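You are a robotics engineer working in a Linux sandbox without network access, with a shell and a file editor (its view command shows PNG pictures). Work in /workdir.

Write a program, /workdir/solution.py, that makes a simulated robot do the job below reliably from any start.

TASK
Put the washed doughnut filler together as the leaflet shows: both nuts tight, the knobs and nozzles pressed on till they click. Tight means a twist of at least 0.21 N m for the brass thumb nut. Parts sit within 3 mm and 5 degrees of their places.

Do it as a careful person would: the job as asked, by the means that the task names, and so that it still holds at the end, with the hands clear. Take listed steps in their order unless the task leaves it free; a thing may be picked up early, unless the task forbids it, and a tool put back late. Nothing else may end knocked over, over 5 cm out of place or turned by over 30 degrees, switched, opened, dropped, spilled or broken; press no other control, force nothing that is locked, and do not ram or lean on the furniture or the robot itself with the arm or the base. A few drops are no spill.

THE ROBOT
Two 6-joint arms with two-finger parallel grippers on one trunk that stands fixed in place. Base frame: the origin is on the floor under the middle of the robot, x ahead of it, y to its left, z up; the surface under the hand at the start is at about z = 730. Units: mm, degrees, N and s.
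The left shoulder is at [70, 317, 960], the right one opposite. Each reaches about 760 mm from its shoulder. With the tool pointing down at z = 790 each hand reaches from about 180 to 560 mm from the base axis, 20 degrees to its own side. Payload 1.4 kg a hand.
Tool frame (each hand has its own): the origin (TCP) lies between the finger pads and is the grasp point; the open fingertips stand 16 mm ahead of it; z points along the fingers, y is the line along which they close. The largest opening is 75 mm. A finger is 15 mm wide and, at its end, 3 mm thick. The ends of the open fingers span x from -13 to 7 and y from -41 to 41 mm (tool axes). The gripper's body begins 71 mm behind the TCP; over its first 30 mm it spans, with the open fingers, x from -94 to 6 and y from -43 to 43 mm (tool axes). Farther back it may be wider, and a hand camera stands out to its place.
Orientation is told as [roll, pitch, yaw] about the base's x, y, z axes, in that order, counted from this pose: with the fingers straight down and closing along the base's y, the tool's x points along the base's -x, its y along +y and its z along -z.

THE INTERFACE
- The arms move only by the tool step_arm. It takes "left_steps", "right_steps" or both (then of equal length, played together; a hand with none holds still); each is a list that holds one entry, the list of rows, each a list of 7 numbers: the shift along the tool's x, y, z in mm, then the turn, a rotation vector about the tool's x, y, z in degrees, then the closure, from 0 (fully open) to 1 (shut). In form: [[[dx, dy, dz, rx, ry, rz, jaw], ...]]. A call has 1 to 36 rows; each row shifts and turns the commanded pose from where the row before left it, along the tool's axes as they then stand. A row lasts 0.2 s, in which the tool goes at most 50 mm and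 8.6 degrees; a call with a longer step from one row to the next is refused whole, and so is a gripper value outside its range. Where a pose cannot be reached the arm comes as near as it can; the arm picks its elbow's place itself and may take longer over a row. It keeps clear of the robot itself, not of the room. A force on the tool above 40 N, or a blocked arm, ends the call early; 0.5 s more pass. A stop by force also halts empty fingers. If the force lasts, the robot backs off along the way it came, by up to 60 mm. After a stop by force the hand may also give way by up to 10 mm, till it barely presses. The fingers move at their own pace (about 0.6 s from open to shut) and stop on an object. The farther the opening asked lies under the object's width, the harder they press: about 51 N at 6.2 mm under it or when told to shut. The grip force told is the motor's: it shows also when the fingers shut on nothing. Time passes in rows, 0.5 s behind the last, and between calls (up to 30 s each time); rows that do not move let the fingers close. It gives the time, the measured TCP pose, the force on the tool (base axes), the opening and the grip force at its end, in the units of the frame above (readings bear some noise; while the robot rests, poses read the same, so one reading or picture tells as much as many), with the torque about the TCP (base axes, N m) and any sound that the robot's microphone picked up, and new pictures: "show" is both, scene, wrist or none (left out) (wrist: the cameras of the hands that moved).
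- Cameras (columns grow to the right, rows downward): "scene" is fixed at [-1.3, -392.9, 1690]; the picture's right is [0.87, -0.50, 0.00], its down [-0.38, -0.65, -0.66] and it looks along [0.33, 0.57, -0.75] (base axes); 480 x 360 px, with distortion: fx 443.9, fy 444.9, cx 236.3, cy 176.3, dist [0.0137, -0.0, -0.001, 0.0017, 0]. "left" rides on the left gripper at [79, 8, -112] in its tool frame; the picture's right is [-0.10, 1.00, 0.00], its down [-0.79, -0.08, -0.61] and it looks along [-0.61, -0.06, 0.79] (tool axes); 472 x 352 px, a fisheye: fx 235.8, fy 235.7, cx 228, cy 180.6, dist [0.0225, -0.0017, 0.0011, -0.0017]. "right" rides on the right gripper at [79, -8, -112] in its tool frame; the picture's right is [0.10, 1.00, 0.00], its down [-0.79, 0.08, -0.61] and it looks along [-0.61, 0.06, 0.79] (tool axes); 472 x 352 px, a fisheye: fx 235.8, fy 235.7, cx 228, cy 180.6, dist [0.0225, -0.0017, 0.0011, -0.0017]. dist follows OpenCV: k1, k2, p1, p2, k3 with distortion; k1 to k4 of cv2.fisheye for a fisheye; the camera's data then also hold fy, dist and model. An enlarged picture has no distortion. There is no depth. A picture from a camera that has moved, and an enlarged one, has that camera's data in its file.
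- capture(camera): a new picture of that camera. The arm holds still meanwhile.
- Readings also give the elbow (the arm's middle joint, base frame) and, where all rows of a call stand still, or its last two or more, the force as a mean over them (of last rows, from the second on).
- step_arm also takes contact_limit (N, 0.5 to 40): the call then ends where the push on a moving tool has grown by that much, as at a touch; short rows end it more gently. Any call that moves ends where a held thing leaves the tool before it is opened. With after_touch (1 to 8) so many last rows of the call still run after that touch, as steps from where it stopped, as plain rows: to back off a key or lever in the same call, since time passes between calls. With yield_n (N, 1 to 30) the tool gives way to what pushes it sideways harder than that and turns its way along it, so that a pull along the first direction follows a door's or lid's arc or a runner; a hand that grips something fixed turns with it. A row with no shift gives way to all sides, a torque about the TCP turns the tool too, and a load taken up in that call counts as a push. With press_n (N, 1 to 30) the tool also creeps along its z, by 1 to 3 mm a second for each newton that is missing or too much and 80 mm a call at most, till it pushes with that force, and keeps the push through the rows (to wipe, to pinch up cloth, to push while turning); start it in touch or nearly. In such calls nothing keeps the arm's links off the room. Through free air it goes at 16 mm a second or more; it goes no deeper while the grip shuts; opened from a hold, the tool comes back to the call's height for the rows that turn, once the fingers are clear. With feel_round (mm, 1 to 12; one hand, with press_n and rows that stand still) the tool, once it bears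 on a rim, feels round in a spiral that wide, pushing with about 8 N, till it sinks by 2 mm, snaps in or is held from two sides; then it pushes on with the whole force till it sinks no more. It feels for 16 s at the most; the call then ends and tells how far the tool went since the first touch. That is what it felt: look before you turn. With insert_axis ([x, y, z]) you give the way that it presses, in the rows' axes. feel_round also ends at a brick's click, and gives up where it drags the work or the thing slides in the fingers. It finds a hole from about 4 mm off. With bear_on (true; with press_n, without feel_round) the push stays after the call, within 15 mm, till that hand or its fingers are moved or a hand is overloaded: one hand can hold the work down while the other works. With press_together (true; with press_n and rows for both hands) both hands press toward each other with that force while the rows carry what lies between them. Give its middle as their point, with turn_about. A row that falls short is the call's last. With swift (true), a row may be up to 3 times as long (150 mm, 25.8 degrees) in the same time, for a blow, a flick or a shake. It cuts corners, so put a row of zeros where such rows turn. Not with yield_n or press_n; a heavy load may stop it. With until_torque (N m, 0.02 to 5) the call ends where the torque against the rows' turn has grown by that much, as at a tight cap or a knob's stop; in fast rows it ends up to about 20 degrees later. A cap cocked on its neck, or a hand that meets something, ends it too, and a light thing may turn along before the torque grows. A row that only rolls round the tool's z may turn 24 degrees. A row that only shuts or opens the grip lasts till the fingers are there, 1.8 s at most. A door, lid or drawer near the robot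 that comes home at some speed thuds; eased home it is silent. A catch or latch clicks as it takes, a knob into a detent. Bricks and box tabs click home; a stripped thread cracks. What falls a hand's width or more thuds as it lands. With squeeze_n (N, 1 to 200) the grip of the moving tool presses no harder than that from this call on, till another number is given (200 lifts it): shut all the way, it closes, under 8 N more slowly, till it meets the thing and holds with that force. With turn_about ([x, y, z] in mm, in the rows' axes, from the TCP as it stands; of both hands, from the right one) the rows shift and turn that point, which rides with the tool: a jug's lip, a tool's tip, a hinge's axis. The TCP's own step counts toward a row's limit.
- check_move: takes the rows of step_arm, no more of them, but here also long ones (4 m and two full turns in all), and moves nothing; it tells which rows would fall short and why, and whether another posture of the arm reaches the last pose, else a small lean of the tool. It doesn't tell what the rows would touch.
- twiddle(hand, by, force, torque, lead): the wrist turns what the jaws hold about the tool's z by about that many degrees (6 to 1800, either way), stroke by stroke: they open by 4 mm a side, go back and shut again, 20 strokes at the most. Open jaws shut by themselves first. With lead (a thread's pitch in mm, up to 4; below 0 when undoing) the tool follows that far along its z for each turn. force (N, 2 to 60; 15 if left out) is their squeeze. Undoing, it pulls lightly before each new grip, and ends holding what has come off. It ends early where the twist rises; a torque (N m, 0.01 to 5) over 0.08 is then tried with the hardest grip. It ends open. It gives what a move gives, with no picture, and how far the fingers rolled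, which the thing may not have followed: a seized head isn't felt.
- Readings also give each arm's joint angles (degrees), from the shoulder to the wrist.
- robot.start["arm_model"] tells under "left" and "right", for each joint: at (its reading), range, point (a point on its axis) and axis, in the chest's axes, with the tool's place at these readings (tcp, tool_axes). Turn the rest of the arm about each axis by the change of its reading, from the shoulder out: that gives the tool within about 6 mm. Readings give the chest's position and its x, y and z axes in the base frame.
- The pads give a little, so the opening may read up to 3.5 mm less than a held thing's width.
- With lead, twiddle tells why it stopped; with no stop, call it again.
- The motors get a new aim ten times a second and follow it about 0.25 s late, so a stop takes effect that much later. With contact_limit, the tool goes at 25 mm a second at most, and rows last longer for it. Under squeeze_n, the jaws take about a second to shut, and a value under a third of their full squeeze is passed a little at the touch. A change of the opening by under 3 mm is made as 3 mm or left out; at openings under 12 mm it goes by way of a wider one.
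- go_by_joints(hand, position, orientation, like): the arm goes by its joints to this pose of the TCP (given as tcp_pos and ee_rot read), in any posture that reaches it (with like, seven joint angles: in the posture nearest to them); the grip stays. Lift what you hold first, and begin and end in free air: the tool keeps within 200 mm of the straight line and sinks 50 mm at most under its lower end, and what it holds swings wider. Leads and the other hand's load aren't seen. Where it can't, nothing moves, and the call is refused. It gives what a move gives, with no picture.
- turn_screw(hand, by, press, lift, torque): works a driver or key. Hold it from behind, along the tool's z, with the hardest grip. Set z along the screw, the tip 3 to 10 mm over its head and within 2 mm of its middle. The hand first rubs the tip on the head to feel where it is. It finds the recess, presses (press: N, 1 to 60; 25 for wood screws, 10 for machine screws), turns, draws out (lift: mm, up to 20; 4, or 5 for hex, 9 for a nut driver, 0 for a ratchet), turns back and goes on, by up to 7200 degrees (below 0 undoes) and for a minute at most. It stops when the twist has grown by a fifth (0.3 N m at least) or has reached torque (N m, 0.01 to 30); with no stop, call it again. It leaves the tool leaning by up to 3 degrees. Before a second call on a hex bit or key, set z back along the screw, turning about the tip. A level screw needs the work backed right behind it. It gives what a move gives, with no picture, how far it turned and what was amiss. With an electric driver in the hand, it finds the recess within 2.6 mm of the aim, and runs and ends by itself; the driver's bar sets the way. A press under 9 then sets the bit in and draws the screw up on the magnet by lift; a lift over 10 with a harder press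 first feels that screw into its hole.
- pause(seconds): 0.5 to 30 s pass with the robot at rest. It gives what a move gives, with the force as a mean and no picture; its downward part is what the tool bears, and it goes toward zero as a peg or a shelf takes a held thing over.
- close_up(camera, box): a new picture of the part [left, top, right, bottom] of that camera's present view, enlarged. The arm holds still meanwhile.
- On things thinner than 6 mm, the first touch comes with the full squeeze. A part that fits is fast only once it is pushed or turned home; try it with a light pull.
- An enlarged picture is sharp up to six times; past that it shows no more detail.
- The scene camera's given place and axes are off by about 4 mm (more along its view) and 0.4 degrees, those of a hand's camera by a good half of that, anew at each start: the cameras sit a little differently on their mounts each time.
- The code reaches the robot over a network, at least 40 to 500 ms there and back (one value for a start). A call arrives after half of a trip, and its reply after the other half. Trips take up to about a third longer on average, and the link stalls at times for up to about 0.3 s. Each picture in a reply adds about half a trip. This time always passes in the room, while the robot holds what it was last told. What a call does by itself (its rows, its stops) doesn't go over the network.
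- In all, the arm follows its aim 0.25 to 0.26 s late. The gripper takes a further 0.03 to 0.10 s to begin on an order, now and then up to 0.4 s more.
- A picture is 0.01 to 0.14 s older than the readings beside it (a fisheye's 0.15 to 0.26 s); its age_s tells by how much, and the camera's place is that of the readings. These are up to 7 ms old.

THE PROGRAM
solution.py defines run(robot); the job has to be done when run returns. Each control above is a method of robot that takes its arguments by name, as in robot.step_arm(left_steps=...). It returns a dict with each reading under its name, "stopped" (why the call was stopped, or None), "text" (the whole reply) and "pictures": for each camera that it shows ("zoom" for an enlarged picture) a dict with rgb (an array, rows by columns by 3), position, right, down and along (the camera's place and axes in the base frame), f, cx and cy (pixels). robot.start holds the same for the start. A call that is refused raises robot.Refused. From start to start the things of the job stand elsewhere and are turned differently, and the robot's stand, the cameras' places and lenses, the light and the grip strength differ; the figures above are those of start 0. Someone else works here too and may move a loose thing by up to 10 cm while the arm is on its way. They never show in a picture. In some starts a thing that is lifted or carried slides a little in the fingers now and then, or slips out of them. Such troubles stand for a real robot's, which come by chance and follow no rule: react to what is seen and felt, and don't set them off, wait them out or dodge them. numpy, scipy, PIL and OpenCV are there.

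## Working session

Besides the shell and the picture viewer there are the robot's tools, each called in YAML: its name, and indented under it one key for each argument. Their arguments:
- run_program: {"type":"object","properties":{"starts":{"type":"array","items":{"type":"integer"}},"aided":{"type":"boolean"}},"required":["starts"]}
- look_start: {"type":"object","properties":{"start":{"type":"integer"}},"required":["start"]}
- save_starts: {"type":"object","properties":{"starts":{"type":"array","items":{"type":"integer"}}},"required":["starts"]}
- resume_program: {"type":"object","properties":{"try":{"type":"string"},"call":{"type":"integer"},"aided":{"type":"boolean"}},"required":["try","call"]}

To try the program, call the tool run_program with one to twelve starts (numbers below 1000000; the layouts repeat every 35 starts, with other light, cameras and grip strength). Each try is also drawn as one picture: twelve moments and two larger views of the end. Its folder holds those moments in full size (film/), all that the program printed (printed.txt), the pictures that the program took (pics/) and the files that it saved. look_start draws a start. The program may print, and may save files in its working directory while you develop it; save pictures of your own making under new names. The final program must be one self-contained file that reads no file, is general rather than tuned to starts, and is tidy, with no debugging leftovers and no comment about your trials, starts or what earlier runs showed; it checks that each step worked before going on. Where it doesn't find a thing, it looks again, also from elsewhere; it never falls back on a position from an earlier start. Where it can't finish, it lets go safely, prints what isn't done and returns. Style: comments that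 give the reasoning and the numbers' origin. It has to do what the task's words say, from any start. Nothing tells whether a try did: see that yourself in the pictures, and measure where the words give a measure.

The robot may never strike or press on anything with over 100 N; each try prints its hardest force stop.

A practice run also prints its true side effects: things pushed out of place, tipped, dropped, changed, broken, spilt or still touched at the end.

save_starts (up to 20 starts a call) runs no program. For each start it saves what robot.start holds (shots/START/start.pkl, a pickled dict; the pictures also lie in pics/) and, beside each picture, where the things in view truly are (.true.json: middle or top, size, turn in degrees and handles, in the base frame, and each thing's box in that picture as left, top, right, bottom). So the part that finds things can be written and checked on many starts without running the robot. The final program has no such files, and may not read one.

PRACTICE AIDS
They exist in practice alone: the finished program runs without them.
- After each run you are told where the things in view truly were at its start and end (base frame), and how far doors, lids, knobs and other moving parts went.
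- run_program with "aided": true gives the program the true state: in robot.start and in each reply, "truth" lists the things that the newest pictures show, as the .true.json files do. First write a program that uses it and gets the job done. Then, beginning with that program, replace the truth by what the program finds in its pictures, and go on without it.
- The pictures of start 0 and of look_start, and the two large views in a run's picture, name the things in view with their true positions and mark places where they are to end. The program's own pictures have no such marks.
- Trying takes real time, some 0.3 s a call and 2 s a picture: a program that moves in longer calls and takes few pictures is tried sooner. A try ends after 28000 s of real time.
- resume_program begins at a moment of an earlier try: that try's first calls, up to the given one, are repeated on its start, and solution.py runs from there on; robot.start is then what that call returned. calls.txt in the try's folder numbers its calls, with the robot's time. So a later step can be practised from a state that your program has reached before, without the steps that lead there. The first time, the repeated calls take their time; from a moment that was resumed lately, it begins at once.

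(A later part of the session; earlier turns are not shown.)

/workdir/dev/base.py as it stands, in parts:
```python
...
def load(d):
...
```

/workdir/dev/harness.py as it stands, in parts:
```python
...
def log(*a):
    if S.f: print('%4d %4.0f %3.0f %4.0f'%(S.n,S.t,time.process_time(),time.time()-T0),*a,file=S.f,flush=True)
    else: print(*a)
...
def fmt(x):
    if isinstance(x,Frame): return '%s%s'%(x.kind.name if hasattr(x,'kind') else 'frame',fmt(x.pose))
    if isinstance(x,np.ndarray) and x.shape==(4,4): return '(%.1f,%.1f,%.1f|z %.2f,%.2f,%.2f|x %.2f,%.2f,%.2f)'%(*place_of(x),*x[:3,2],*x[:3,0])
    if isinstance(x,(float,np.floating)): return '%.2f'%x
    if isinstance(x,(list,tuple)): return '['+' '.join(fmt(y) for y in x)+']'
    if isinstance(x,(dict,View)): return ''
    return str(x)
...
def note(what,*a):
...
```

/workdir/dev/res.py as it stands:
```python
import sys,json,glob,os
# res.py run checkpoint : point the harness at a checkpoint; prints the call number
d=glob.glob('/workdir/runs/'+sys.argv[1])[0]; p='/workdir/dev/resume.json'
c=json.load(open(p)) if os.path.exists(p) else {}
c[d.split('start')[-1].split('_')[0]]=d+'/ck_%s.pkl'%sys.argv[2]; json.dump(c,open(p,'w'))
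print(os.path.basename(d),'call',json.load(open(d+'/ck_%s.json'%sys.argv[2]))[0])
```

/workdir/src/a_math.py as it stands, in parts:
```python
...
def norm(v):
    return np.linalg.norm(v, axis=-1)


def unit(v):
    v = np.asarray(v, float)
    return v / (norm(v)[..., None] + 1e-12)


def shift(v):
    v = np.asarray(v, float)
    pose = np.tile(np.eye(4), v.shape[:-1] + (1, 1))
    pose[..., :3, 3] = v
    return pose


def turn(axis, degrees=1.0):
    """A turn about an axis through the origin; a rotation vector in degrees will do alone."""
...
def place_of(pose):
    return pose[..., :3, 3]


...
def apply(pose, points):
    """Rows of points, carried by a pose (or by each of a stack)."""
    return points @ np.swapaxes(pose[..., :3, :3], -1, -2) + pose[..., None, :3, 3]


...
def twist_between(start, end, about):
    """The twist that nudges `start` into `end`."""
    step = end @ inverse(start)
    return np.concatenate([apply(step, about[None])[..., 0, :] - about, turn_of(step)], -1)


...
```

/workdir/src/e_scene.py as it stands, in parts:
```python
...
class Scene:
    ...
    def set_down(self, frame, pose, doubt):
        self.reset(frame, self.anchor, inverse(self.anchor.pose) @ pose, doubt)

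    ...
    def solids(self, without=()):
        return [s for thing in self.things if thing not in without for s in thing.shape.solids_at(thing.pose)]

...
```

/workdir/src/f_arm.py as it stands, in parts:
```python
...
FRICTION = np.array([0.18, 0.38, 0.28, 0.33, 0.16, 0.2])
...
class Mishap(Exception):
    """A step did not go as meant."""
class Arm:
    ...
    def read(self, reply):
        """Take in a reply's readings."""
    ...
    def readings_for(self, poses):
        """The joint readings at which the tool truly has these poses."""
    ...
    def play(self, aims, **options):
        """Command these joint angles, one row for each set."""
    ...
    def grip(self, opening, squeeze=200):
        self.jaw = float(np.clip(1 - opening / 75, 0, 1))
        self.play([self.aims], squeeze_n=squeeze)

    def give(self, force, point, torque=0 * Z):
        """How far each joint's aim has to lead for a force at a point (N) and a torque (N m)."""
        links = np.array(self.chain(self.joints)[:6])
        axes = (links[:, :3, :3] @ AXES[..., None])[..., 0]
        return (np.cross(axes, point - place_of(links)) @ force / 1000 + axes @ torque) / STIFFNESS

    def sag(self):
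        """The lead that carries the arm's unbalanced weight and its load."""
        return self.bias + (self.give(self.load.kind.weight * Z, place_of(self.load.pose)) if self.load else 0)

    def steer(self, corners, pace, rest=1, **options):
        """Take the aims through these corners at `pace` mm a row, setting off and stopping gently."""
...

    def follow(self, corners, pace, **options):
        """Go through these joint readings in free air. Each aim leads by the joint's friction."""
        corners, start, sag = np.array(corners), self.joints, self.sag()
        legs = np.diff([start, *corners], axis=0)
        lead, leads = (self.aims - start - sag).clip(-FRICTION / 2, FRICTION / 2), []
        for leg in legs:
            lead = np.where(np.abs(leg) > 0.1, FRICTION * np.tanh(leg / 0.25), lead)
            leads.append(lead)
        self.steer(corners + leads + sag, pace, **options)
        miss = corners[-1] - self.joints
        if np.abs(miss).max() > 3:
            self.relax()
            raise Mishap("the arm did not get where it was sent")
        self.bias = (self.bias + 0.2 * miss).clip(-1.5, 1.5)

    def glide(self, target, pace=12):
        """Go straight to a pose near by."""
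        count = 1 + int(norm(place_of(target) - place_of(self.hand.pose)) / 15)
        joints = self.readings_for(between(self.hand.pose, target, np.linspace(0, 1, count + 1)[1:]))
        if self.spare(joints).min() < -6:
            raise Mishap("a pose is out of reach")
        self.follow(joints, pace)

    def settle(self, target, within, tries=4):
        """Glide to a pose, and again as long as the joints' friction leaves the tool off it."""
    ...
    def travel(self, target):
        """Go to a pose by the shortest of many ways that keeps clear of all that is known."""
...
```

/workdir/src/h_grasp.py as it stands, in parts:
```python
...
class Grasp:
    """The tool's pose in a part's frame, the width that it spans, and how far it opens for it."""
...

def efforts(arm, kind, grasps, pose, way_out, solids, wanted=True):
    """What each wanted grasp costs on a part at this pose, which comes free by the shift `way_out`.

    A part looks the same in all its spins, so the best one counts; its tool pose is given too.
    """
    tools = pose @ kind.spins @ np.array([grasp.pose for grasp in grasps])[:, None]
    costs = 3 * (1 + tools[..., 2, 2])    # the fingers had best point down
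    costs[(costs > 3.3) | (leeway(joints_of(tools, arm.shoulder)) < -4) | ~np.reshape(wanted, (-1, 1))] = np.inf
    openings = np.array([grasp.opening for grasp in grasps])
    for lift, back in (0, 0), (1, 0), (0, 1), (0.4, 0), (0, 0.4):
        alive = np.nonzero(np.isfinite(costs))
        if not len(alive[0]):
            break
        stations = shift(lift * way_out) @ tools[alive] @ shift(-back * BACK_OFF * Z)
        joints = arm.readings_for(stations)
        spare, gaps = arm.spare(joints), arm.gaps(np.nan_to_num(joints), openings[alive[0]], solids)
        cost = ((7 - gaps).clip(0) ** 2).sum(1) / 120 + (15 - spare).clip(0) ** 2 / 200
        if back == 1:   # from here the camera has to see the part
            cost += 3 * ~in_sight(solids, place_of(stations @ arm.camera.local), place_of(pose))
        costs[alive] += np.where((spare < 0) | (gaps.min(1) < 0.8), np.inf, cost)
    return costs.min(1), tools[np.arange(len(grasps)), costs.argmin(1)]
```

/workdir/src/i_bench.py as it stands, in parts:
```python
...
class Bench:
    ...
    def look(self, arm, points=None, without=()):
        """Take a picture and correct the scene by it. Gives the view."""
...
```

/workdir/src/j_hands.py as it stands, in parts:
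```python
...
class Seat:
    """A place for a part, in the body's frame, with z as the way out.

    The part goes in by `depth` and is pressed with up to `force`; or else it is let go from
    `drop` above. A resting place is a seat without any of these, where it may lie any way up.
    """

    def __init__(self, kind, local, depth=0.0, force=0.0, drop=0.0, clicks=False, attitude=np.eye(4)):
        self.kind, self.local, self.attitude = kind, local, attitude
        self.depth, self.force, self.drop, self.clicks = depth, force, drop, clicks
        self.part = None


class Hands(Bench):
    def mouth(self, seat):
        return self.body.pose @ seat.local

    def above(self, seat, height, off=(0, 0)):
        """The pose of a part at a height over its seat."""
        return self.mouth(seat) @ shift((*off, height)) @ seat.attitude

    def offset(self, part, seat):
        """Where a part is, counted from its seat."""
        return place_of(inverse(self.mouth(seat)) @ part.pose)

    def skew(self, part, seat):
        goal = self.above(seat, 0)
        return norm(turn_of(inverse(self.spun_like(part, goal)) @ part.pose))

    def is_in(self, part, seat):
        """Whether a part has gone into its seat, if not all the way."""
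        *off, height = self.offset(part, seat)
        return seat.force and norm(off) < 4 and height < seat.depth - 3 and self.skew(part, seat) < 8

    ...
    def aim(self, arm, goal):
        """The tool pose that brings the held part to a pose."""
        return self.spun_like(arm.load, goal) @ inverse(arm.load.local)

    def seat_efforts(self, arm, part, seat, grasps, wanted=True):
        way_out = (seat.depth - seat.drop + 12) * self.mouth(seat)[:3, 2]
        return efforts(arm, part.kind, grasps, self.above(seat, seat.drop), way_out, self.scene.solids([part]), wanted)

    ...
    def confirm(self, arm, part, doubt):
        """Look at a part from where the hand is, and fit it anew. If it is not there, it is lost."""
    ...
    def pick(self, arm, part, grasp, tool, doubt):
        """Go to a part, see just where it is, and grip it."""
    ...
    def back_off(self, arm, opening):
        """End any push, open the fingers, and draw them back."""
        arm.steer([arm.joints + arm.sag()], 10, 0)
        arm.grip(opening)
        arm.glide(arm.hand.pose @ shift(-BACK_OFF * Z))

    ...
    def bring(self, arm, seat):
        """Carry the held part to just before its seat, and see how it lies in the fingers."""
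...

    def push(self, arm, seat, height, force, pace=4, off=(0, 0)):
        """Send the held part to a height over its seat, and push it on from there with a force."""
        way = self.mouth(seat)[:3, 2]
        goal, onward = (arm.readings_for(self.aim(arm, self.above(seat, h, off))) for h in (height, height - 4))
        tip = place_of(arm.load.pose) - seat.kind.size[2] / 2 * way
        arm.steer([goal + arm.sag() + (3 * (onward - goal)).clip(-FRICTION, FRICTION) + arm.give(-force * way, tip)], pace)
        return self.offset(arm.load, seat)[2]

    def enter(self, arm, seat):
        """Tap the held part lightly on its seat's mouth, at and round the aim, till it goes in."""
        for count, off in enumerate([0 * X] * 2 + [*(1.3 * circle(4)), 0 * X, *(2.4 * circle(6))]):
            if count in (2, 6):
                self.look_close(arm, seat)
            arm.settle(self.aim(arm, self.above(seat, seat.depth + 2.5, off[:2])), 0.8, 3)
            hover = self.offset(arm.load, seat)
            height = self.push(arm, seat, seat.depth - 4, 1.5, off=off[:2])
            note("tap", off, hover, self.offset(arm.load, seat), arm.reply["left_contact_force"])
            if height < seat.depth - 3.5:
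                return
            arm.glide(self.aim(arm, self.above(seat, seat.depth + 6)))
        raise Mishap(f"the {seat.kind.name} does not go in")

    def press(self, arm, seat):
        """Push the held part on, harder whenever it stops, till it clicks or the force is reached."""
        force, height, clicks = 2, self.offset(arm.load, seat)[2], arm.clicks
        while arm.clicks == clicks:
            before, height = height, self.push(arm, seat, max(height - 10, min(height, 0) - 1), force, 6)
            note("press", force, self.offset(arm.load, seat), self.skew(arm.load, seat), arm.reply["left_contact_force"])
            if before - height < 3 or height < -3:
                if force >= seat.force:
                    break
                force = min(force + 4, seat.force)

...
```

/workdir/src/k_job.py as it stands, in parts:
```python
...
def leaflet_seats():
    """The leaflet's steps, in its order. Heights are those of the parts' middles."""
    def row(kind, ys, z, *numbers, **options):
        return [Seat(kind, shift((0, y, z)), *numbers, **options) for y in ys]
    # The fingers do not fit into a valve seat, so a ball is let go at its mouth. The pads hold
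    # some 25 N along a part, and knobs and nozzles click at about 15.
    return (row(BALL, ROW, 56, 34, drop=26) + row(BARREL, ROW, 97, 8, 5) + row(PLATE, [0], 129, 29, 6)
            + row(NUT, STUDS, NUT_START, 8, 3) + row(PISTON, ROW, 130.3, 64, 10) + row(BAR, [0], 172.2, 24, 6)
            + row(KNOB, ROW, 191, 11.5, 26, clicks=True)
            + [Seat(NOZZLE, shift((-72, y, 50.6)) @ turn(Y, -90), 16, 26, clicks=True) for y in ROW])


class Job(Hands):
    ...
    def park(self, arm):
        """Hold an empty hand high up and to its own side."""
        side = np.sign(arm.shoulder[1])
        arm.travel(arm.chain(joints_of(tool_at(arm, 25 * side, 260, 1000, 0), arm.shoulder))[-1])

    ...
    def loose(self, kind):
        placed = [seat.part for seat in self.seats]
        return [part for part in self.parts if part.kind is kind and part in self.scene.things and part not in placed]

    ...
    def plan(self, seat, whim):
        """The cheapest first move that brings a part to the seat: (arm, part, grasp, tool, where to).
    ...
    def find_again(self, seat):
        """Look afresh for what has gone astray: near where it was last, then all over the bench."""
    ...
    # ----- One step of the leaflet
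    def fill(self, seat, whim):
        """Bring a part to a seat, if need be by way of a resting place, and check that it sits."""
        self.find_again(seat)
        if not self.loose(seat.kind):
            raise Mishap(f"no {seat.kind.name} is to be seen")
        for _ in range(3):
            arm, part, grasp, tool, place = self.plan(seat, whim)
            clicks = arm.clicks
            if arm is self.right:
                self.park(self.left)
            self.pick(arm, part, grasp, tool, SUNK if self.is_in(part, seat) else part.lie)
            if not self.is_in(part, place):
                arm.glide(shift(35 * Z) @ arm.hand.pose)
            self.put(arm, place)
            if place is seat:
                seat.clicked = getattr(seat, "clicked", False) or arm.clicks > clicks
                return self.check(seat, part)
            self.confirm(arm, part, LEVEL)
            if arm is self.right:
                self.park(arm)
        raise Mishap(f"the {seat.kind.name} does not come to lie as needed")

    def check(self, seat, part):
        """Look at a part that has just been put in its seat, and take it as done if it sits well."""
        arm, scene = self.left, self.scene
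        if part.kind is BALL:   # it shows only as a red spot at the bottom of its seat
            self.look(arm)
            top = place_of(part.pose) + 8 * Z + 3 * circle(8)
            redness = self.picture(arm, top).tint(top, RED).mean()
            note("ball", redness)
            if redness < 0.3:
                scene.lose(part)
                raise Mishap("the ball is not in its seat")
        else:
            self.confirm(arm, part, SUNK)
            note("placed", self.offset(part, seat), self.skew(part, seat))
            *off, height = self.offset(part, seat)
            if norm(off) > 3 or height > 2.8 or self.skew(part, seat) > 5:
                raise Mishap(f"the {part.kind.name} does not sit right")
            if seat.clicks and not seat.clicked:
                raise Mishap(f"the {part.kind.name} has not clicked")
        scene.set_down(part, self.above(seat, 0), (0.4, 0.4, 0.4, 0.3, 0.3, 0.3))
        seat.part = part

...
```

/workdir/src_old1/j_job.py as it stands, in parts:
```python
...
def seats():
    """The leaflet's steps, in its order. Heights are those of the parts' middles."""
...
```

```bash
cd /workdir; ./lg 29 | head -50
```

```text
 634    0   1    1 resumed /workdir/runs/023_start4/ck_s15.pkl
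 634    0   1    1 [0.48] [2.59]
 638 1100   1    7   refit nozzle(414.3,19.7,750.9|z -0.99,-0.15,0.01|x 0.01,0.00,1.00) [0.51 0.25 0.13 0.25 0.01]
 638 1100   1    7 pick nozzle(414.3,19.7,750.9|z -0.99,-0.15,0.01|x 0.01,0.00,1.00) (380.4,14.7,761.8|z 0.28,0.04,-0.96|x -0.95,-0.14,-0.29) [ 0.47  0.74  0.13 -0.    0.03 -0.08] 3.22
 643 1108   1   14 gripped 6.50 7.80
 647 1115   2   25   refit nozzle(289.5,220.0,780.5|z -1.00,-0.00,0.00|x 0.00,-0.00,1.00) [-0.00 0.00 0.00 0.00 0.00 -0.01 -0.00 0.01 -0.00]
 649 1118   3   30   refit nozzle(299.0,218.9,778.9|z -1.00,-0.00,0.01|x 0.01,-0.01,1.00) [0.03 -0.03 -0.01 0.01 -0.01]
 649 1118   3   30 inhand [ 0.04  0.01  0.1  -0.    0.45 -0.01] 9.08
 653 1125   3   39 tap [0. 0. 0.] [ 0.66 -0.82 17.29] [ 0.39 -0.27  9.28] [-0.50 -0.20 -0.10]
 653 1125   3   39 CHECKPOINT in call 653
 654 1127   3   42 1 [ 0.44 -0.03  8.87] 0.2802029230914548 [-2.4, 0.0, 2.1] [0.03, -0.07, 0.02] [ 0.25  0.82 -1.54 -0.64  0.41 -0.18]
 655 1128   3   44 1 [0.25 0.02 8.76] 0.33754661097295735 [-3.4, -0.4, 2.4] [0.01, -0.05, -0.05] [ 0.37  0.8  -1.58 -0.62  0.25 -0.16]
 656 1130   3   47 2 [0.02 0.09 8.19] 0.7340842431589888 [-3.7, -0.8, 2.1] [0.01, -0.09, -0.05] [ 0.27  0.24 -1.28 -2.62  0.75 -0.23]
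 657 1131   3   49 3 [-0.2   0.01  7.37] 0.6324491527694196 [-3.5, 0.5, 1.6] [0.0, 0.0, 0.09] [ 0.34  0.08 -1.64 -3.78  1.06 -0.24]
 658 1133   3   52 5 [-0.25 -0.29  2.82] 0.1368298573172506 [-4.7, 1.3, -0.5] [-0.05, 0.14, 0.01] [ 0.27 -0.54 -2.   -5.82  1.71 -0.03]
 659 1135   3   55 7 [-0.23 -0.47  1.57] 0.8127328426374825 [-9.5, -0.8, 1.4] [0.02, -0.02, 0.0] [ 0.61 -0.61 -2.54 -9.41  2.43 -0.15]
 660 1137   3   58 9 [-0.1  -0.47  0.6 ] 0.6320753525205374 [-10.1, 1.3, 0.4] [-0.01, 0.08, 0.05] [  0.63  -0.59  -3.48 -11.8    3.27  -0.05]
 661 1139   3   60 11 [ 0.12 -0.65 -0.53] 0.5935957621793849 [-11.1, 0.3, -0.3] [-0.01, 0.16, 0.02] [  0.86  -0.86  -3.96 -14.68   3.77  -0.3 ]
 662 1142   3   63   call step_arm {} STOP stopped in row 7 (left hand): the arm was blocked; the commanded pose is now the measured one stops so far: 1 F=[-1.9, -0.2, 4.5] T=[-0.02, -0.13, 
 663 1143   3   64 Traceback (most recent call last):
  File "/workdir/dev/harness.py", line 115, in run
    body(job)
    ~~~~^^^^^
  File "solution.py", line 25, in body
    h=job.push(arm,seat,h-3,f,6)
  File "/workdir/src/j_hands.py", line 151, in push
    arm.steer([goal + arm.sag() + (3 * (onward - goal)).clip(-FRICTION, FRICTION) + arm.give(-force * way, tip)], pace)
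    ~~~~~~~~~^^^^^^^^^^^^^^^^^^^^^^^^^^^^^^^^^^^^^^^^^^^^^^^^^^^^^^^^^^^^^^^^^^^^^^^^^^^^^^^^^^^^^^^^^^^^^^^^^^^^^^^^^^
  File "/workdir/src/f_arm.py", line 227, in steer
    self.play(np.transpose([np.interp(marks, way, angles) for angles in aims.T]), **options)
    ~~~~~~~~~^^^^^^^^^^^^^^^^^^^^^^^^^^^^^^^^^^^^^^^^^^^^^^^^^^^^^^^^^^^^^^^^^^^^^^^^^^^^^^^
  File "/workdir/src/f_arm.py", line 201, in play
    raise Mishap(stopped)
harness.Mishap: stopped in row 7 (left hand): the arm was blocked; the commanded pose is now the measured one
```

```bash
cd /workdir; python dev/res.py 029_start4 in; cat > solution.py <<'E'
import sys; sys.path.insert(0,'/workdir/dev')
import harness as H
from harness import *
def body(job):
    arm=job.left; seat=job.seats[-3]; part=arm.load; way=job.mouth(seat)[:3,2]
    for f in (8,12,15,18,21,24,27):
        h=job.offset(part,seat)[2]
        base=arm.readings_for(job.aim(arm,job.above(seat,max(h-3,0))))+arm.sag()
        lead=arm.give(-f*way,place_of(part.pose)-35*way)
        n=int(np.ceil(f/4)); sh=np.concatenate([np.linspace(0,1,n+1),[1,1],np.linspace(1,0.05,n+1)[1:]])
        try: arm.play(list(base+sh[:,None]*lead))
        except Mishap as e: log('MISHAP',e,len(sh))
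        log(f,job.offset(part,seat),job.skew(part,seat),arm.reply['left_contact_force'],arm.reply['left_wrist_torque'],arm.aims-arm.joints)
        if arm.clicks: break
    job.scene.set_down(part,job.above(seat,0),SUNK); arm.load=None; job.back_off(arm,23); job.confirm(arm,part,SUNK); log(job.offset(part,seat),job.skew(part,seat))
def run(robot): H.run(robot,body)
E
```

```text
029_start4 call 653
```

resume_program:
  try: "029_start4"
  call: 653

```text
start 4: the program ran to its end; ended at 1137 s after 8 calls; force stops 0; side effects: none; picture: runs/030_start4/film.png
truly, at the start (base frame, mm): red valve ball middle [497.0, 622.0, 739.0], turned 110.0 degrees; steel barrel middle [540.0, 481.0, 760.0], turned 145.0 degrees; white piston middle [482.0, 545.0, 796.0], turned -92.0 degrees; red valve ball middle [304.0, 204.0, 739.0], turned 5.0 degrees; steel barrel middle [557.0, 354.0, 760.0], turned 45.0 degrees; white piston middle [481.0, 490.0, 796.0], turned -92.0 degrees; red valve ball middle [324.0, 617.0, 739.0], turned 177.0 degrees; steel barrel middle [232.0, 350.0, 760.0], turned 117.0 degrees; white piston middle [479.0, 435.0, 796.0], turned -92.0 degrees; grey clamp plate middle [372.0, -106.0, 760.0], turned 8.0 degrees; red press bar middle [382.0, -173.0, 760.0], turned 8.0 degrees; black knob middle [317.0, 550.0, 763.0], turned -92.0 degrees; white nozzle middle [269.0, -46.0, 750.0], turned -82.0 degrees; black knob middle [316.0, 495.0, 762.0], turned -92.0 degrees; white nozzle middle [261.0, 8.0, 750.0], turned -82.0 degrees; black knob middle [314.0, 440.0, 762.0], turned -92.0 degrees
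truly, at the end (base frame, mm): steel barrel middle [374.0, 280.0, 827.0], turned 86.0 degrees; white piston middle [374.0, 280.0, 860.0], turned -75.0 degrees; steel barrel middle [374.0, 225.0, 827.0], turned -167.0 degrees; white piston middle [374.0, 226.0, 860.0], turned -64.0 degrees; grey clamp plate middle [374.0, 225.0, 859.0], turned -90.0 degrees; red press bar middle [374.0, 225.0, 902.0], turned -90.0 degrees; black knob middle [374.0, 170.0, 921.0], turned 105.0 degrees; white nozzle middle [269.0, -46.0, 750.0], turned -82.0 degrees; black knob middle [374.0, 280.0, 921.0], turned -30.0 degrees; white nozzle middle [261.0, 8.0, 750.0], turned -82.0 degrees; black knob middle [374.0, 226.0, 921.0], turned -75.0 degrees; white nozzle middle [303.0, 225.0, 780.0], turned -90.0 degrees; brass thumb nut middle [375.0, 327.0, 873.0], turned 162.0 degrees; brass thumb nut middle [375.0, 123.0, 873.0], turned 119.0 degrees; short mould end middle [261.0, -368.0, 775.0], turned 0.0 degrees; copper divider middle [355.0, -360.0, 769.0], turned 0.0 degrees
```

```bash
cd /workdir; W=230 ./lg 30 | head -40
```

```text
 653    0   0   34 resumed /workdir/runs/029_start4/ck_in.pkl
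 654 1127   0   37 8 [0.44 0.06 4.47] 0.4539433143842581 [-2.7, -0.9, -3.5] [0.06, 0.22, -0.01] [-0.42  0.15 -0.92  0.86  0.55  0.52]
 655 1129   0   40 12 [ 0.61 -0.44  2.56] 0.19273834155837755 [-1.9, 0.1, 1.5] [0.04, -0.06, -0.06] [ 0.15  0.39 -1.1  -0.    0.22 -0.01]
 656 1132   0   44   call step_arm heard: snap F=[0.2, -0.4, 0.3] T=[0.0, -0.1, 0.07] w=6.5
 656 1132   0   44 15 [ 0.69 -0.54 -1.35] 0.3997081812078956 [0.2, -0.4, 0.3] [0.0, -0.1, 0.07] [ 0.07  0.11 -0.91  0.12  0.16 -0.07]
 661 1136   1   51   refit nozzle(321.9,218.4,781.2|z -1.00,0.00,-0.01|x -0.01,0.00,1.00) [0.43 0.23 0.30]
 661 1136   1   51 [0.59 0.02 0.09] 0.5048346826792264
```

```bash
cd /workdir; python - <<'E'
def sub(f,a,b,n=1):
    s=open('src/'+f).read(); assert s.count(a)>=1,(f,a); open('src/'+f,'w').write(s.replace(a,b) if n==0 else s.replace(a,b,n))
sub('f_arm.py','''    def follow(self''','''    def thrust(self, force, point):
        """Push for a moment. Leading the arm that far for longer would be taken for a blocked arm."""
        rise = np.linspace(0, 1, 2 + int(norm(force) / 4))    # 4 N take up to 35 mm and 7.5 degrees
        self.play(self.aims + np.outer([*rise[1:], 1, 1, *rise[-2::-1]], self.give(force, point)))

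    def follow(self''')
sub('j_hands.py','''    The part goes in by `depth` and is pressed with up to `force`; or else it is let go from
    `drop` above. A resting place is a seat without any of these, where it may lie any way up.
    """

    def __init__(self, kind, local, depth=0.0, force=0.0, drop=0.0, clicks=False, attitude=np.eye(4)):
        self.kind, self.local, self.attitude = kind, local, attitude
        self.depth, self.force, self.drop, self.clicks = depth, force, drop, clicks
        self.part = None
''','''    The part goes in by `depth`, is slid on with up to `force`, and is let go `short` of its place.
    A resting place is a seat without any of these, where the part may lie any way up.
    """

    def __init__(self, kind, local, depth=0.0, force=0.0, short=0.0, attitude=np.eye(4)):
        self.kind, self.local, self.attitude = kind, local, attitude
        self.depth, self.force, self.short = depth, force, short
        self.part, self.needs_click = None, kind in (KNOB, NOZZLE)
''')
sub('j_hands.py','seat.drop','seat.short',0)
s=open('src/j_hands.py').read()
a=s.index('    def push(self'); b=s.index('    def enter(')
s=s[:a]+'''    def lean(self, arm, tool, force, point, pace):
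        """Send the tool to a pose, and have it push on from there with a force at a point."""
        goal, onward = arm.readings_for(np.array([tool, shift(4 * unit(force)) @ tool]))
        arm.steer([goal + arm.sag() + (3 * (onward - goal)).clip(-FRICTION, FRICTION) + arm.give(force, point)], pace)

    def push(self, arm, seat, height, force, pace=4, off=(0, 0)):
        """Push the held part toward a height over its seat. Gives the height that it gets to."""
        inward = -self.mouth(seat)[:3, 2]
        tip = place_of(arm.load.pose) + seat.kind.size[2] / 2 * inward
        self.lean(arm, self.aim(arm, self.above(seat, height, off)), force * inward, tip, pace)
        return self.offset(arm.load, seat)[2]

'''+s[b:]
a=s.index('    def press(self')
s=s[:a]+'''    def slide(self, arm, seat):
        """Push the held part on, harder whenever it stops, up to the seat's force."""
        force, height = 2, self.offset(arm.load, seat)[2]
        while True:
            before, height = height, self.push(arm, seat, max(height - 10, min(height, seat.short) - 1), force, 6)
            note("slide", force, self.offset(arm.load, seat), self.skew(arm.load, seat), arm.reply["left_contact_force"])
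            if before - height < 3 or height < -3:
                if force >= seat.force:
                    return
                force = min(force + 4, seat.force)

    def click(self, arm, seat, point):
        """Thrust at a part that the hand bears on, till it clicks. That takes some 15 N."""
        clicks = arm.clicks
        for force in 13, 17, 21:
            if arm.clicks == clicks:
                arm.thrust(-force * self.mouth(seat)[:3, 2], point)
                note("thrust", force, arm.clicks - clicks, arm.hand.pose)
        seat.needs_click = arm.clicks == clicks

    def prod(self, arm, part, seat):
        """Click a nozzle home with the flat back of a finger, where a grip has no room to do it."""
        inward, pose = -self.mouth(seat)[:3, 2], self.above(seat, self.offset(part, seat)[2])
        costs, tools = efforts(arm, part.kind, PRODS, pose, -12 * inward, self.scene.solids([part]))
        if not np.isfinite(costs.min()):
            raise Mishap("there is no room to push the nozzle")
        tool, tip = tools[costs.argmin()], place_of(pose) - part.kind.size[2] / 2 * inward
        note("prod", costs, tool)
        arm.grip(0, 20)
        arm.travel(shift(-12 * inward) @ tool @ shift(-25 * Z))
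        self.look(arm)
        arm.settle(shift(-6 * inward) @ tool, 2)
        try:
            self.lean(arm, tool, 3 * inward, tip, 6)
            touch = twist_between(tool, arm.hand.pose, tip)[:3]
            note("touch", touch)
            if touch @ inward > 9:
                raise Mishap("the finger missed the nozzle")
            self.click(arm, seat, tip)
        finally:
            arm.glide(shift(-12 * inward) @ tool)
            arm.glide(shift(-12 * inward) @ tool @ shift(-25 * Z))

    def put(self, arm, seat):
        """Put the held part in a seat and let go of it."""
        part = arm.load
        if not self.is_in(part, seat):
            self.bring(arm, seat)
            if seat.force:
                self.enter(arm, seat)
        if seat.force:
            self.slide(arm, seat)
            if part.kind is KNOB and seat.needs_click:
                self.click(arm, seat, place_of(part.pose))
        else:
            arm.settle(self.aim(arm, self.above(seat, seat.short or 2.5)), 1.5)
            if not seat.short:   # till the bench takes its weight
                self.push(arm, seat, -0.5, part.kind.weight + 0.3)
        self.scene.set_down(part, self.above(seat, seat.short * (part.kind is not BALL)), SUNK)
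        arm.load, part.lie = None, LEVEL
        self.back_off(arm, part.grasp.opening)


'''
open('src/j_hands.py','w').write(s)
sub('h_grasp.py','''def efforts(''','''# The shut fingers with the back of either one, which slopes by 9 degrees, flat on a nozzle's tip.
PRODS = [Grasp(shift(35 * Z) @ turn(X, side * 81) @ shift((5, -side * -4.5, -6)), 0, 0) for side in (1, -1)]


def efforts(''')
sub('k_job.py','''    # The fingers do not fit into a valve seat, so a ball is let go at its mouth. The pads hold
    # some 25 N along a part, and knobs and nozzles click at about 15.
    return (row(BALL, ROW, 56, 34, drop=26)''','''    # The fingers do not fit into a valve seat, so a ball is let go at its mouth. A nozzle holds
    # on by itself 5 mm before its click, which is as near as the hand may come to the plate.
    return (row(BALL, ROW, 56, 34, 0, 26)''')
sub('k_job.py','''row(KNOB, ROW, 191, 11.5, 26, clicks=True)
            + [Seat(NOZZLE, shift((-72, y, 50.6)) @ turn(Y, -90), 16, 26, clicks=True) for y in ROW])''','''row(KNOB, ROW, 191, 11.5, 2)
            + [Seat(NOZZLE, shift((-71.5, y, 50.6)) @ turn(Y, -90), 16.5, 6, 5) for y in ROW])''')
sub('k_job.py','''*numbers, **options):
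        return [Seat(kind, shift((0, y, z)), *numbers, **options)''','''*numbers):
        return [Seat(kind, shift((0, y, z)), *numbers)''')
s=open('src/k_job.py').read()
a=s.index('    def fill(self'); b=s.index('    def check(')
s=s[:a]+'''    def transfer(self, seat, whim):
        """Bring a part to a seat, if need be by way of a resting place. Gives the part."""
        for _ in range(3):
            arm, part, grasp, tool, place = self.plan(seat, whim)
            if arm is self.right:
                self.park(self.left)
            self.pick(arm, part, grasp, tool, SUNK if self.is_in(part, seat) else part.lie)
            if not self.is_in(part, place):
                arm.glide(shift(35 * Z) @ arm.hand.pose)
            self.put(arm, place)
            if place is seat:
                return part
            self.confirm(arm, part, LEVEL)
            if arm is self.right:
                self.park(arm)
        raise Mishap(f"the {seat.kind.name} does not come to lie as needed")

    def fill(self, seat, whim):
        """One part of one step of the leaflet."""
        self.find_again(seat)
        if not self.loose(seat.kind):
            raise Mishap(f"no {seat.kind.name} is to be seen")
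        half_on = [part for part in self.loose(seat.kind) if part.kind is NOZZLE and self.is_in(part, seat)]
        part = half_on[0] if half_on else self.transfer(seat, whim)
        if part.kind is NOZZLE and seat.needs_click:
            self.confirm(self.left, part, SUNK)
            note("half on", self.offset(part, seat), self.skew(part, seat))
            if not self.is_in(part, seat):
                raise Mishap("the nozzle is not on its spigot")
            self.prod(self.left, part, seat)
            if not seat.needs_click:
                self.scene.set_down(part, self.above(seat, 0), SUNK)
        self.check(seat, part)

'''+s[b:]
s=s.replace("if seat.clicks and not seat.clicked:","if seat.needs_click:")
open('src/k_job.py','w').write(s)
E
python - <<'E'
import sys; sys.path.insert(0,'/workdir/dev')
from harness import *
for g in PRODS:
    T=g.pose; print(fmt(T)); 
    for s in (1,-1): print(s,apply(T,np.array([[-5,s*4.5,6],[-5,s*2.8,16],[-5,s*6.7,-7]])))
E
```

```text
(5.0,6.6,38.5|z 0.00,-0.99,0.16|x 1.00,0.00,0.00)
1 [[ 0.    1.41 43.89]
 [ 0.   -8.73 43.77]
 [ 0.   14.59 44.03]]
-1 [[ 0.    0.   35.  ]
 [ 0.   -9.61 38.24]
 [ 0.   12.5  30.79]]
(5.0,-6.6,38.5|z 0.00,0.99,0.16|x 1.00,0.00,0.00)
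1 [[  0.     0.    35.  ]
 [  0.     9.61  38.24]
 [  0.   -12.5   30.79]]
-1 [[  0.    -1.41  43.89]
 [  0.     8.73  43.77]
 [  0.   -14.59  44.03]]
```

```bash
cd /workdir && ls && wc -l src/*.py dev/*.py && cat src/a_math.py src/b_shape.py
```

```text
dev
lg
pics
runs
shots
solution.py
src
src_old1
start0
tmp
tools.py
    90 src/a_math.py
   147 src/b_shape.py
   174 src/c_parts.py
   134 src/d_view.py
   173 src/e_scene.py
   299 src/f_arm.py
   172 src/g_search.py
    59 src/h_grasp.py
   197 src/i_bench.py
   234 src/j_hands.py
   244 src/k_job.py
    92 dev/base.py
    27 dev/core.py
    43 dev/dims.py
    88 dev/fit0.py
    23 dev/fix0.py
   117 dev/harness.py
    22 dev/load.py
     6 dev/res.py
  2341 total
import copy
import functools
import itertools

import cv2
import numpy as np
from scipy.spatial.transform import Rotation

# ---------------------------------------------------------------------------------------------
# Poses are 4 x 4 matrices, in mm; every helper also takes stacks of them.
# ---------------------------------------------------------------------------------------------
X, Y, Z = np.eye(3)


def norm(v):
    return np.linalg.norm(v, axis=-1)


def unit(v):
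    v = np.asarray(v, float)
    return v / (norm(v)[..., None] + 1e-12)


def shift(v):
    v = np.asarray(v, float)
    pose = np.tile(np.eye(4), v.shape[:-1] + (1, 1))
    pose[..., :3, 3] = v
    return pose


def turn(axis, degrees=1.0):
    """A turn about an axis through the origin; a rotation vector in degrees will do alone."""
    vector = np.asarray(axis, float) * np.asarray(degrees, float)[..., None]
    pose = shift(0 * vector)
    matrices = Rotation.from_rotvec(vector.reshape(-1, 3), degrees=True).as_matrix()
    pose[..., :3, :3] = matrices.reshape(vector.shape + (3,))
    return pose


def turn_of(pose):
    """The rotation vector of a pose, in degrees."""
    vectors = Rotation.from_matrix(pose[..., :3, :3].reshape(-1, 3, 3)).as_rotvec(degrees=True)
    return vectors.reshape(pose.shape[:-2] + (3,))


def place_of(pose):
    return pose[..., :3, 3]


def inverse(pose):
    return np.linalg.inv(pose)


def apply(pose, points):
    """Rows of points, carried by a pose (or by each of a stack)."""
    return points @ np.swapaxes(pose[..., :3, :3], -1, -2) + pose[..., None, :3, 3]


def nudge(pose, twist, about):
    """The pose after a shift twist[:3] and a turn twist[3:] about a point, in base axes."""
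    return shift(about + twist[..., :3]) @ turn(twist[..., 3:]) @ shift(-about) @ pose


def twist_between(start, end, about):
    """The twist that nudges `start` into `end`."""
    step = end @ inverse(start)
    return np.concatenate([apply(step, about[None])[..., 0, :] - about, turn_of(step)], -1)


def between(start, end, shares):
    """Poses on the straight way from one pose to another."""
    shares = np.asarray(shares, float)[..., None]
    about = place_of(start)
    return nudge(start, shares * twist_between(start, end, about), about)


def angle(a, b):
    return np.degrees(np.arccos(np.clip((unit(a) * unit(b)).sum(-1), -1, 1)))


def swing(a, b):
    """The least turn that takes direction a to direction b."""
    axis = np.cross(a, b)
    return turn(unit(axis + 1e-9 * np.cross(a, [0.6, 0.8, 0.1])), angle(a, b))


def lattice(*ranges):
    return np.array(list(itertools.product(*ranges)), float)


# ---------------------------------------------------------------------------------------------
# Shapes: what a thing fills (for clearance and sight lines) and which edges it shows.
# ---------------------------------------------------------------------------------------------
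class Shape:
    """Boxes and cylinders, with samples (point, tangent) along the edges worth looking for."""

    def __init__(self, step=5.0, side_step=None):
        self.step, self.side_step = step, side_step or step
        self.solids = []   # (frame, half sizes, is a cylinder along the frame's z)
        self.cones = []    # (frame, r0, z0, r1, z1): round faces, whose outline depends on the view
        self.edges = np.zeros((0, 6))
        self.radius = 0    # of a ball

    def line(self, a, b):
        a, b = np.array(a, float), np.array(b, float)
        count = max(2, int(norm(b - a) / self.step))
        shares = np.linspace(0.06, 0.94, count)[:, None]   # corners are rounded
        self.add_edges(np.eye(4), a + shares * (b - a), np.tile(unit(b - a), (count, 1)))

    def ring(self, centre, radius, frame=np.eye(4), count=None):
        around = circle(count or max(12, int(8 * radius / self.step)))
        self.add_edges(frame, np.array(centre) + radius * around, np.cross(Z, around))

    def add_edges(self, frame, points, tangents):
        rows = np.hstack([apply(frame, points), tangents @ frame[:3, :3].T])
        self.edges = np.vstack([self.edges, rows])

    def box(self, xs, ys, zs, rims=(), corners=False, frame=np.eye(4)):
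        """A box; `rims` are the heights at which its outline counts as an edge."""
        low, high = np.array([xs, ys, zs], float).T
        self.solids.append((frame @ shift((low + high) / 2), (high - low) / 2, False))
        for z in rims:
            for i in (0, 1):
                self.line((xs[0], ys[i], z), (xs[1], ys[i], z))
                self.line((xs[i], ys[0], z), (xs[i], ys[1], z))
        if corners:
            for x, y in itertools.product(xs, ys):
                self.line((x, y, zs[0]), (x, y, zs[1]))

    def lathe(self, sections, rings=(), frame=np.eye(4)):
        """A round thing along the frame's z: sections (r0, z0, r1, z1) and edge rings (r, z)."""
        for r0, z0, r1, z1 in sections:
            r = (r0 + r1) / 2
            self.solids.append((frame @ shift((z0 + z1) / 2 * Z), np.array([r, r, (z1 - z0) / 2]), True))
            self.cones.append((frame, r0, z0, r1, z1))
        for r, z in rings:
            self.ring(z * Z, r, frame)

    def outline(self, pose, eye):
        """Points and tangents of all edges, hidden or not, at a pose (or a stack) from the eye."""
        stack = pose.shape[:-2]
        eye = apply(inverse(pose), eye[None])
        points = [np.broadcast_to(self.edges[:, :3], stack + (len(self.edges), 3))]
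        tangents = [np.broadcast_to(self.edges[:, 3:], points[0].shape)]
        for frame, r0, z0, r1, z1 in self.cones:
            local = apply(inverse(frame), eye)
            # The sight line grazes a cone along the two generators at this angle from the eye.
            level = r0 + (r1 - r0) / (z1 - z0) * (local[..., 2] - z0)
            graze = np.arccos(np.clip(level / (norm(local[..., :2]) + 1e-6), -1, 1))
            shares = np.linspace(0.1, 0.9, max(2, int((z1 - z0) / self.side_step)))[:, None]
            for side in (-1, 1):
                a = np.arctan2(local[..., 1], local[..., 0]) + side * graze
                out = np.stack([np.cos(a), np.sin(a), 0 * a], -1)
                along = (r1 - r0) * out + (z1 - z0) * Z
                points.append(apply(frame, r0 * out + z0 * Z + shares * along))
                tangents.append(np.broadcast_to(unit(along) @ frame[:3, :3].T, points[-1].shape))
        if self.radius:
            sight, share = unit(eye), self.radius / norm(eye)[..., None]
            across = unit(np.cross(sight, [0.01, 1, 0]))
            around = circle(24)
            out = around[:, :1] * across + around[:, 1:2] * np.cross(sight, across)
            points.append(self.radius * (share * sight + np.sqrt(np.abs(1 - share ** 2)) * out))
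            tangents.append(np.cross(sight, out))
        return (apply(pose, np.concatenate(points, -2)),
                np.concatenate(tangents, -2) @ np.swapaxes(pose[..., :3, :3], -1, -2))

    @property
    def skin(self):
        """Points well inside the shape, at which a picture should have its colour."""
        spots = np.vstack([0.55 * np.eye(3), -0.55 * np.eye(3)])
        return np.concatenate([apply(frame, spots * half) for frame, half, _ in self.solids])

    def hull(self):
        """Points all over the surface, some 12 mm apart."""
        points = []
        for frame, half, is_round in self.solids:
            xs, ys, zs = (np.linspace(-h, h, 2 + int(h / 7)) for h in half)
            section = half[0] * circle(8) if is_round else lattice(xs, ys, [0])
            points += [apply(frame, section + z * Z) for z in zs]
        return np.concatenate(points)

    def solids_at(self, pose):
        return [(pose @ frame, half, is_round) for frame, half, is_round in self.solids]


def circle(count):
    a = np.arange(count) * 2 * np.pi / count
    return np.stack([np.cos(a), np.sin(a), 0 * a], 1)


def gap(solids, points, reach=30.0):
    """Each point's distance from the nearest solid: below 0 inside, `reach` at the most."""
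    flat = points.reshape(-1, 3)
    x, y, z = np.ascontiguousarray(flat.T, np.float32)
    spans = [(c.min() - reach, c.max() + reach) for c in (x, y, z)]
    result = np.full(len(flat), float(reach))
    for frame, half, is_round in solids:
        middle, size = place_of(frame), np.abs(frame[:3, :3]) @ half
        if any(m + s < low or m - s > high for m, s, (low, high) in zip(middle, size, spans)):
            continue
        low, high = np.float32(middle - size - reach), np.float32(middle + size + reach)
        near = np.flatnonzero((z < high[2]) & (z > low[2]) & (x < high[0]) & (x > low[0])
                              & (y < high[1]) & (y > low[1]))
        local = np.abs((flat[near] - middle) @ frame[:3, :3])
        over = local - half
        if is_round:
            over = np.stack([norm(local[:, :2]) - half[0], over[:, 2]], 1)
        result[near] = np.minimum(result[near], norm(np.maximum(over, 0)) + np.minimum(over.max(1), 0))
    return result.reshape(points.shape[:-1])


def in_sight(solids, points, eye, skin=0.7):
    """Which points the eye sees. Solids lose a thin skin, so that their own edges show."""
    flat = points.reshape(-1, 3)
    seen = np.ones(len(flat), bool)
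    rays = unit(flat - eye)
    for frame, half, is_round in solids:
        to_middle = place_of(frame) - eye
        near = np.flatnonzero(seen & (rays @ to_middle > np.sqrt(max(0, to_middle @ to_middle - half @ half)))
                              if to_middle @ to_middle > half @ half else seen)
        if not len(near):
            continue
        start = -to_middle @ frame[:3, :3]
        way = (flat[near] - eye) @ frame[:3, :3] + 1e-9
        inner = np.maximum(half - skin, 0.1)
        a, b = (-inner - start) / way, (inner - start) / way
        enter, leave = np.minimum(a, b).max(1), np.maximum(a, b).min(1)
        if is_round:
            square = (way[:, :2] ** 2).sum(1)
            middle = -(way[:, :2] @ start[:2]) / square
            root = np.sqrt(np.maximum(middle ** 2 - (start[:2] @ start[:2] - inner[0] ** 2) / square, 0))
            enter, leave = np.maximum(enter, middle - root), np.minimum(leave, middle + root)
        seen[near] = ~((enter < leave) & (enter < 1) & (leave > 0))
    return seen.reshape(points.shape[:-1])
```

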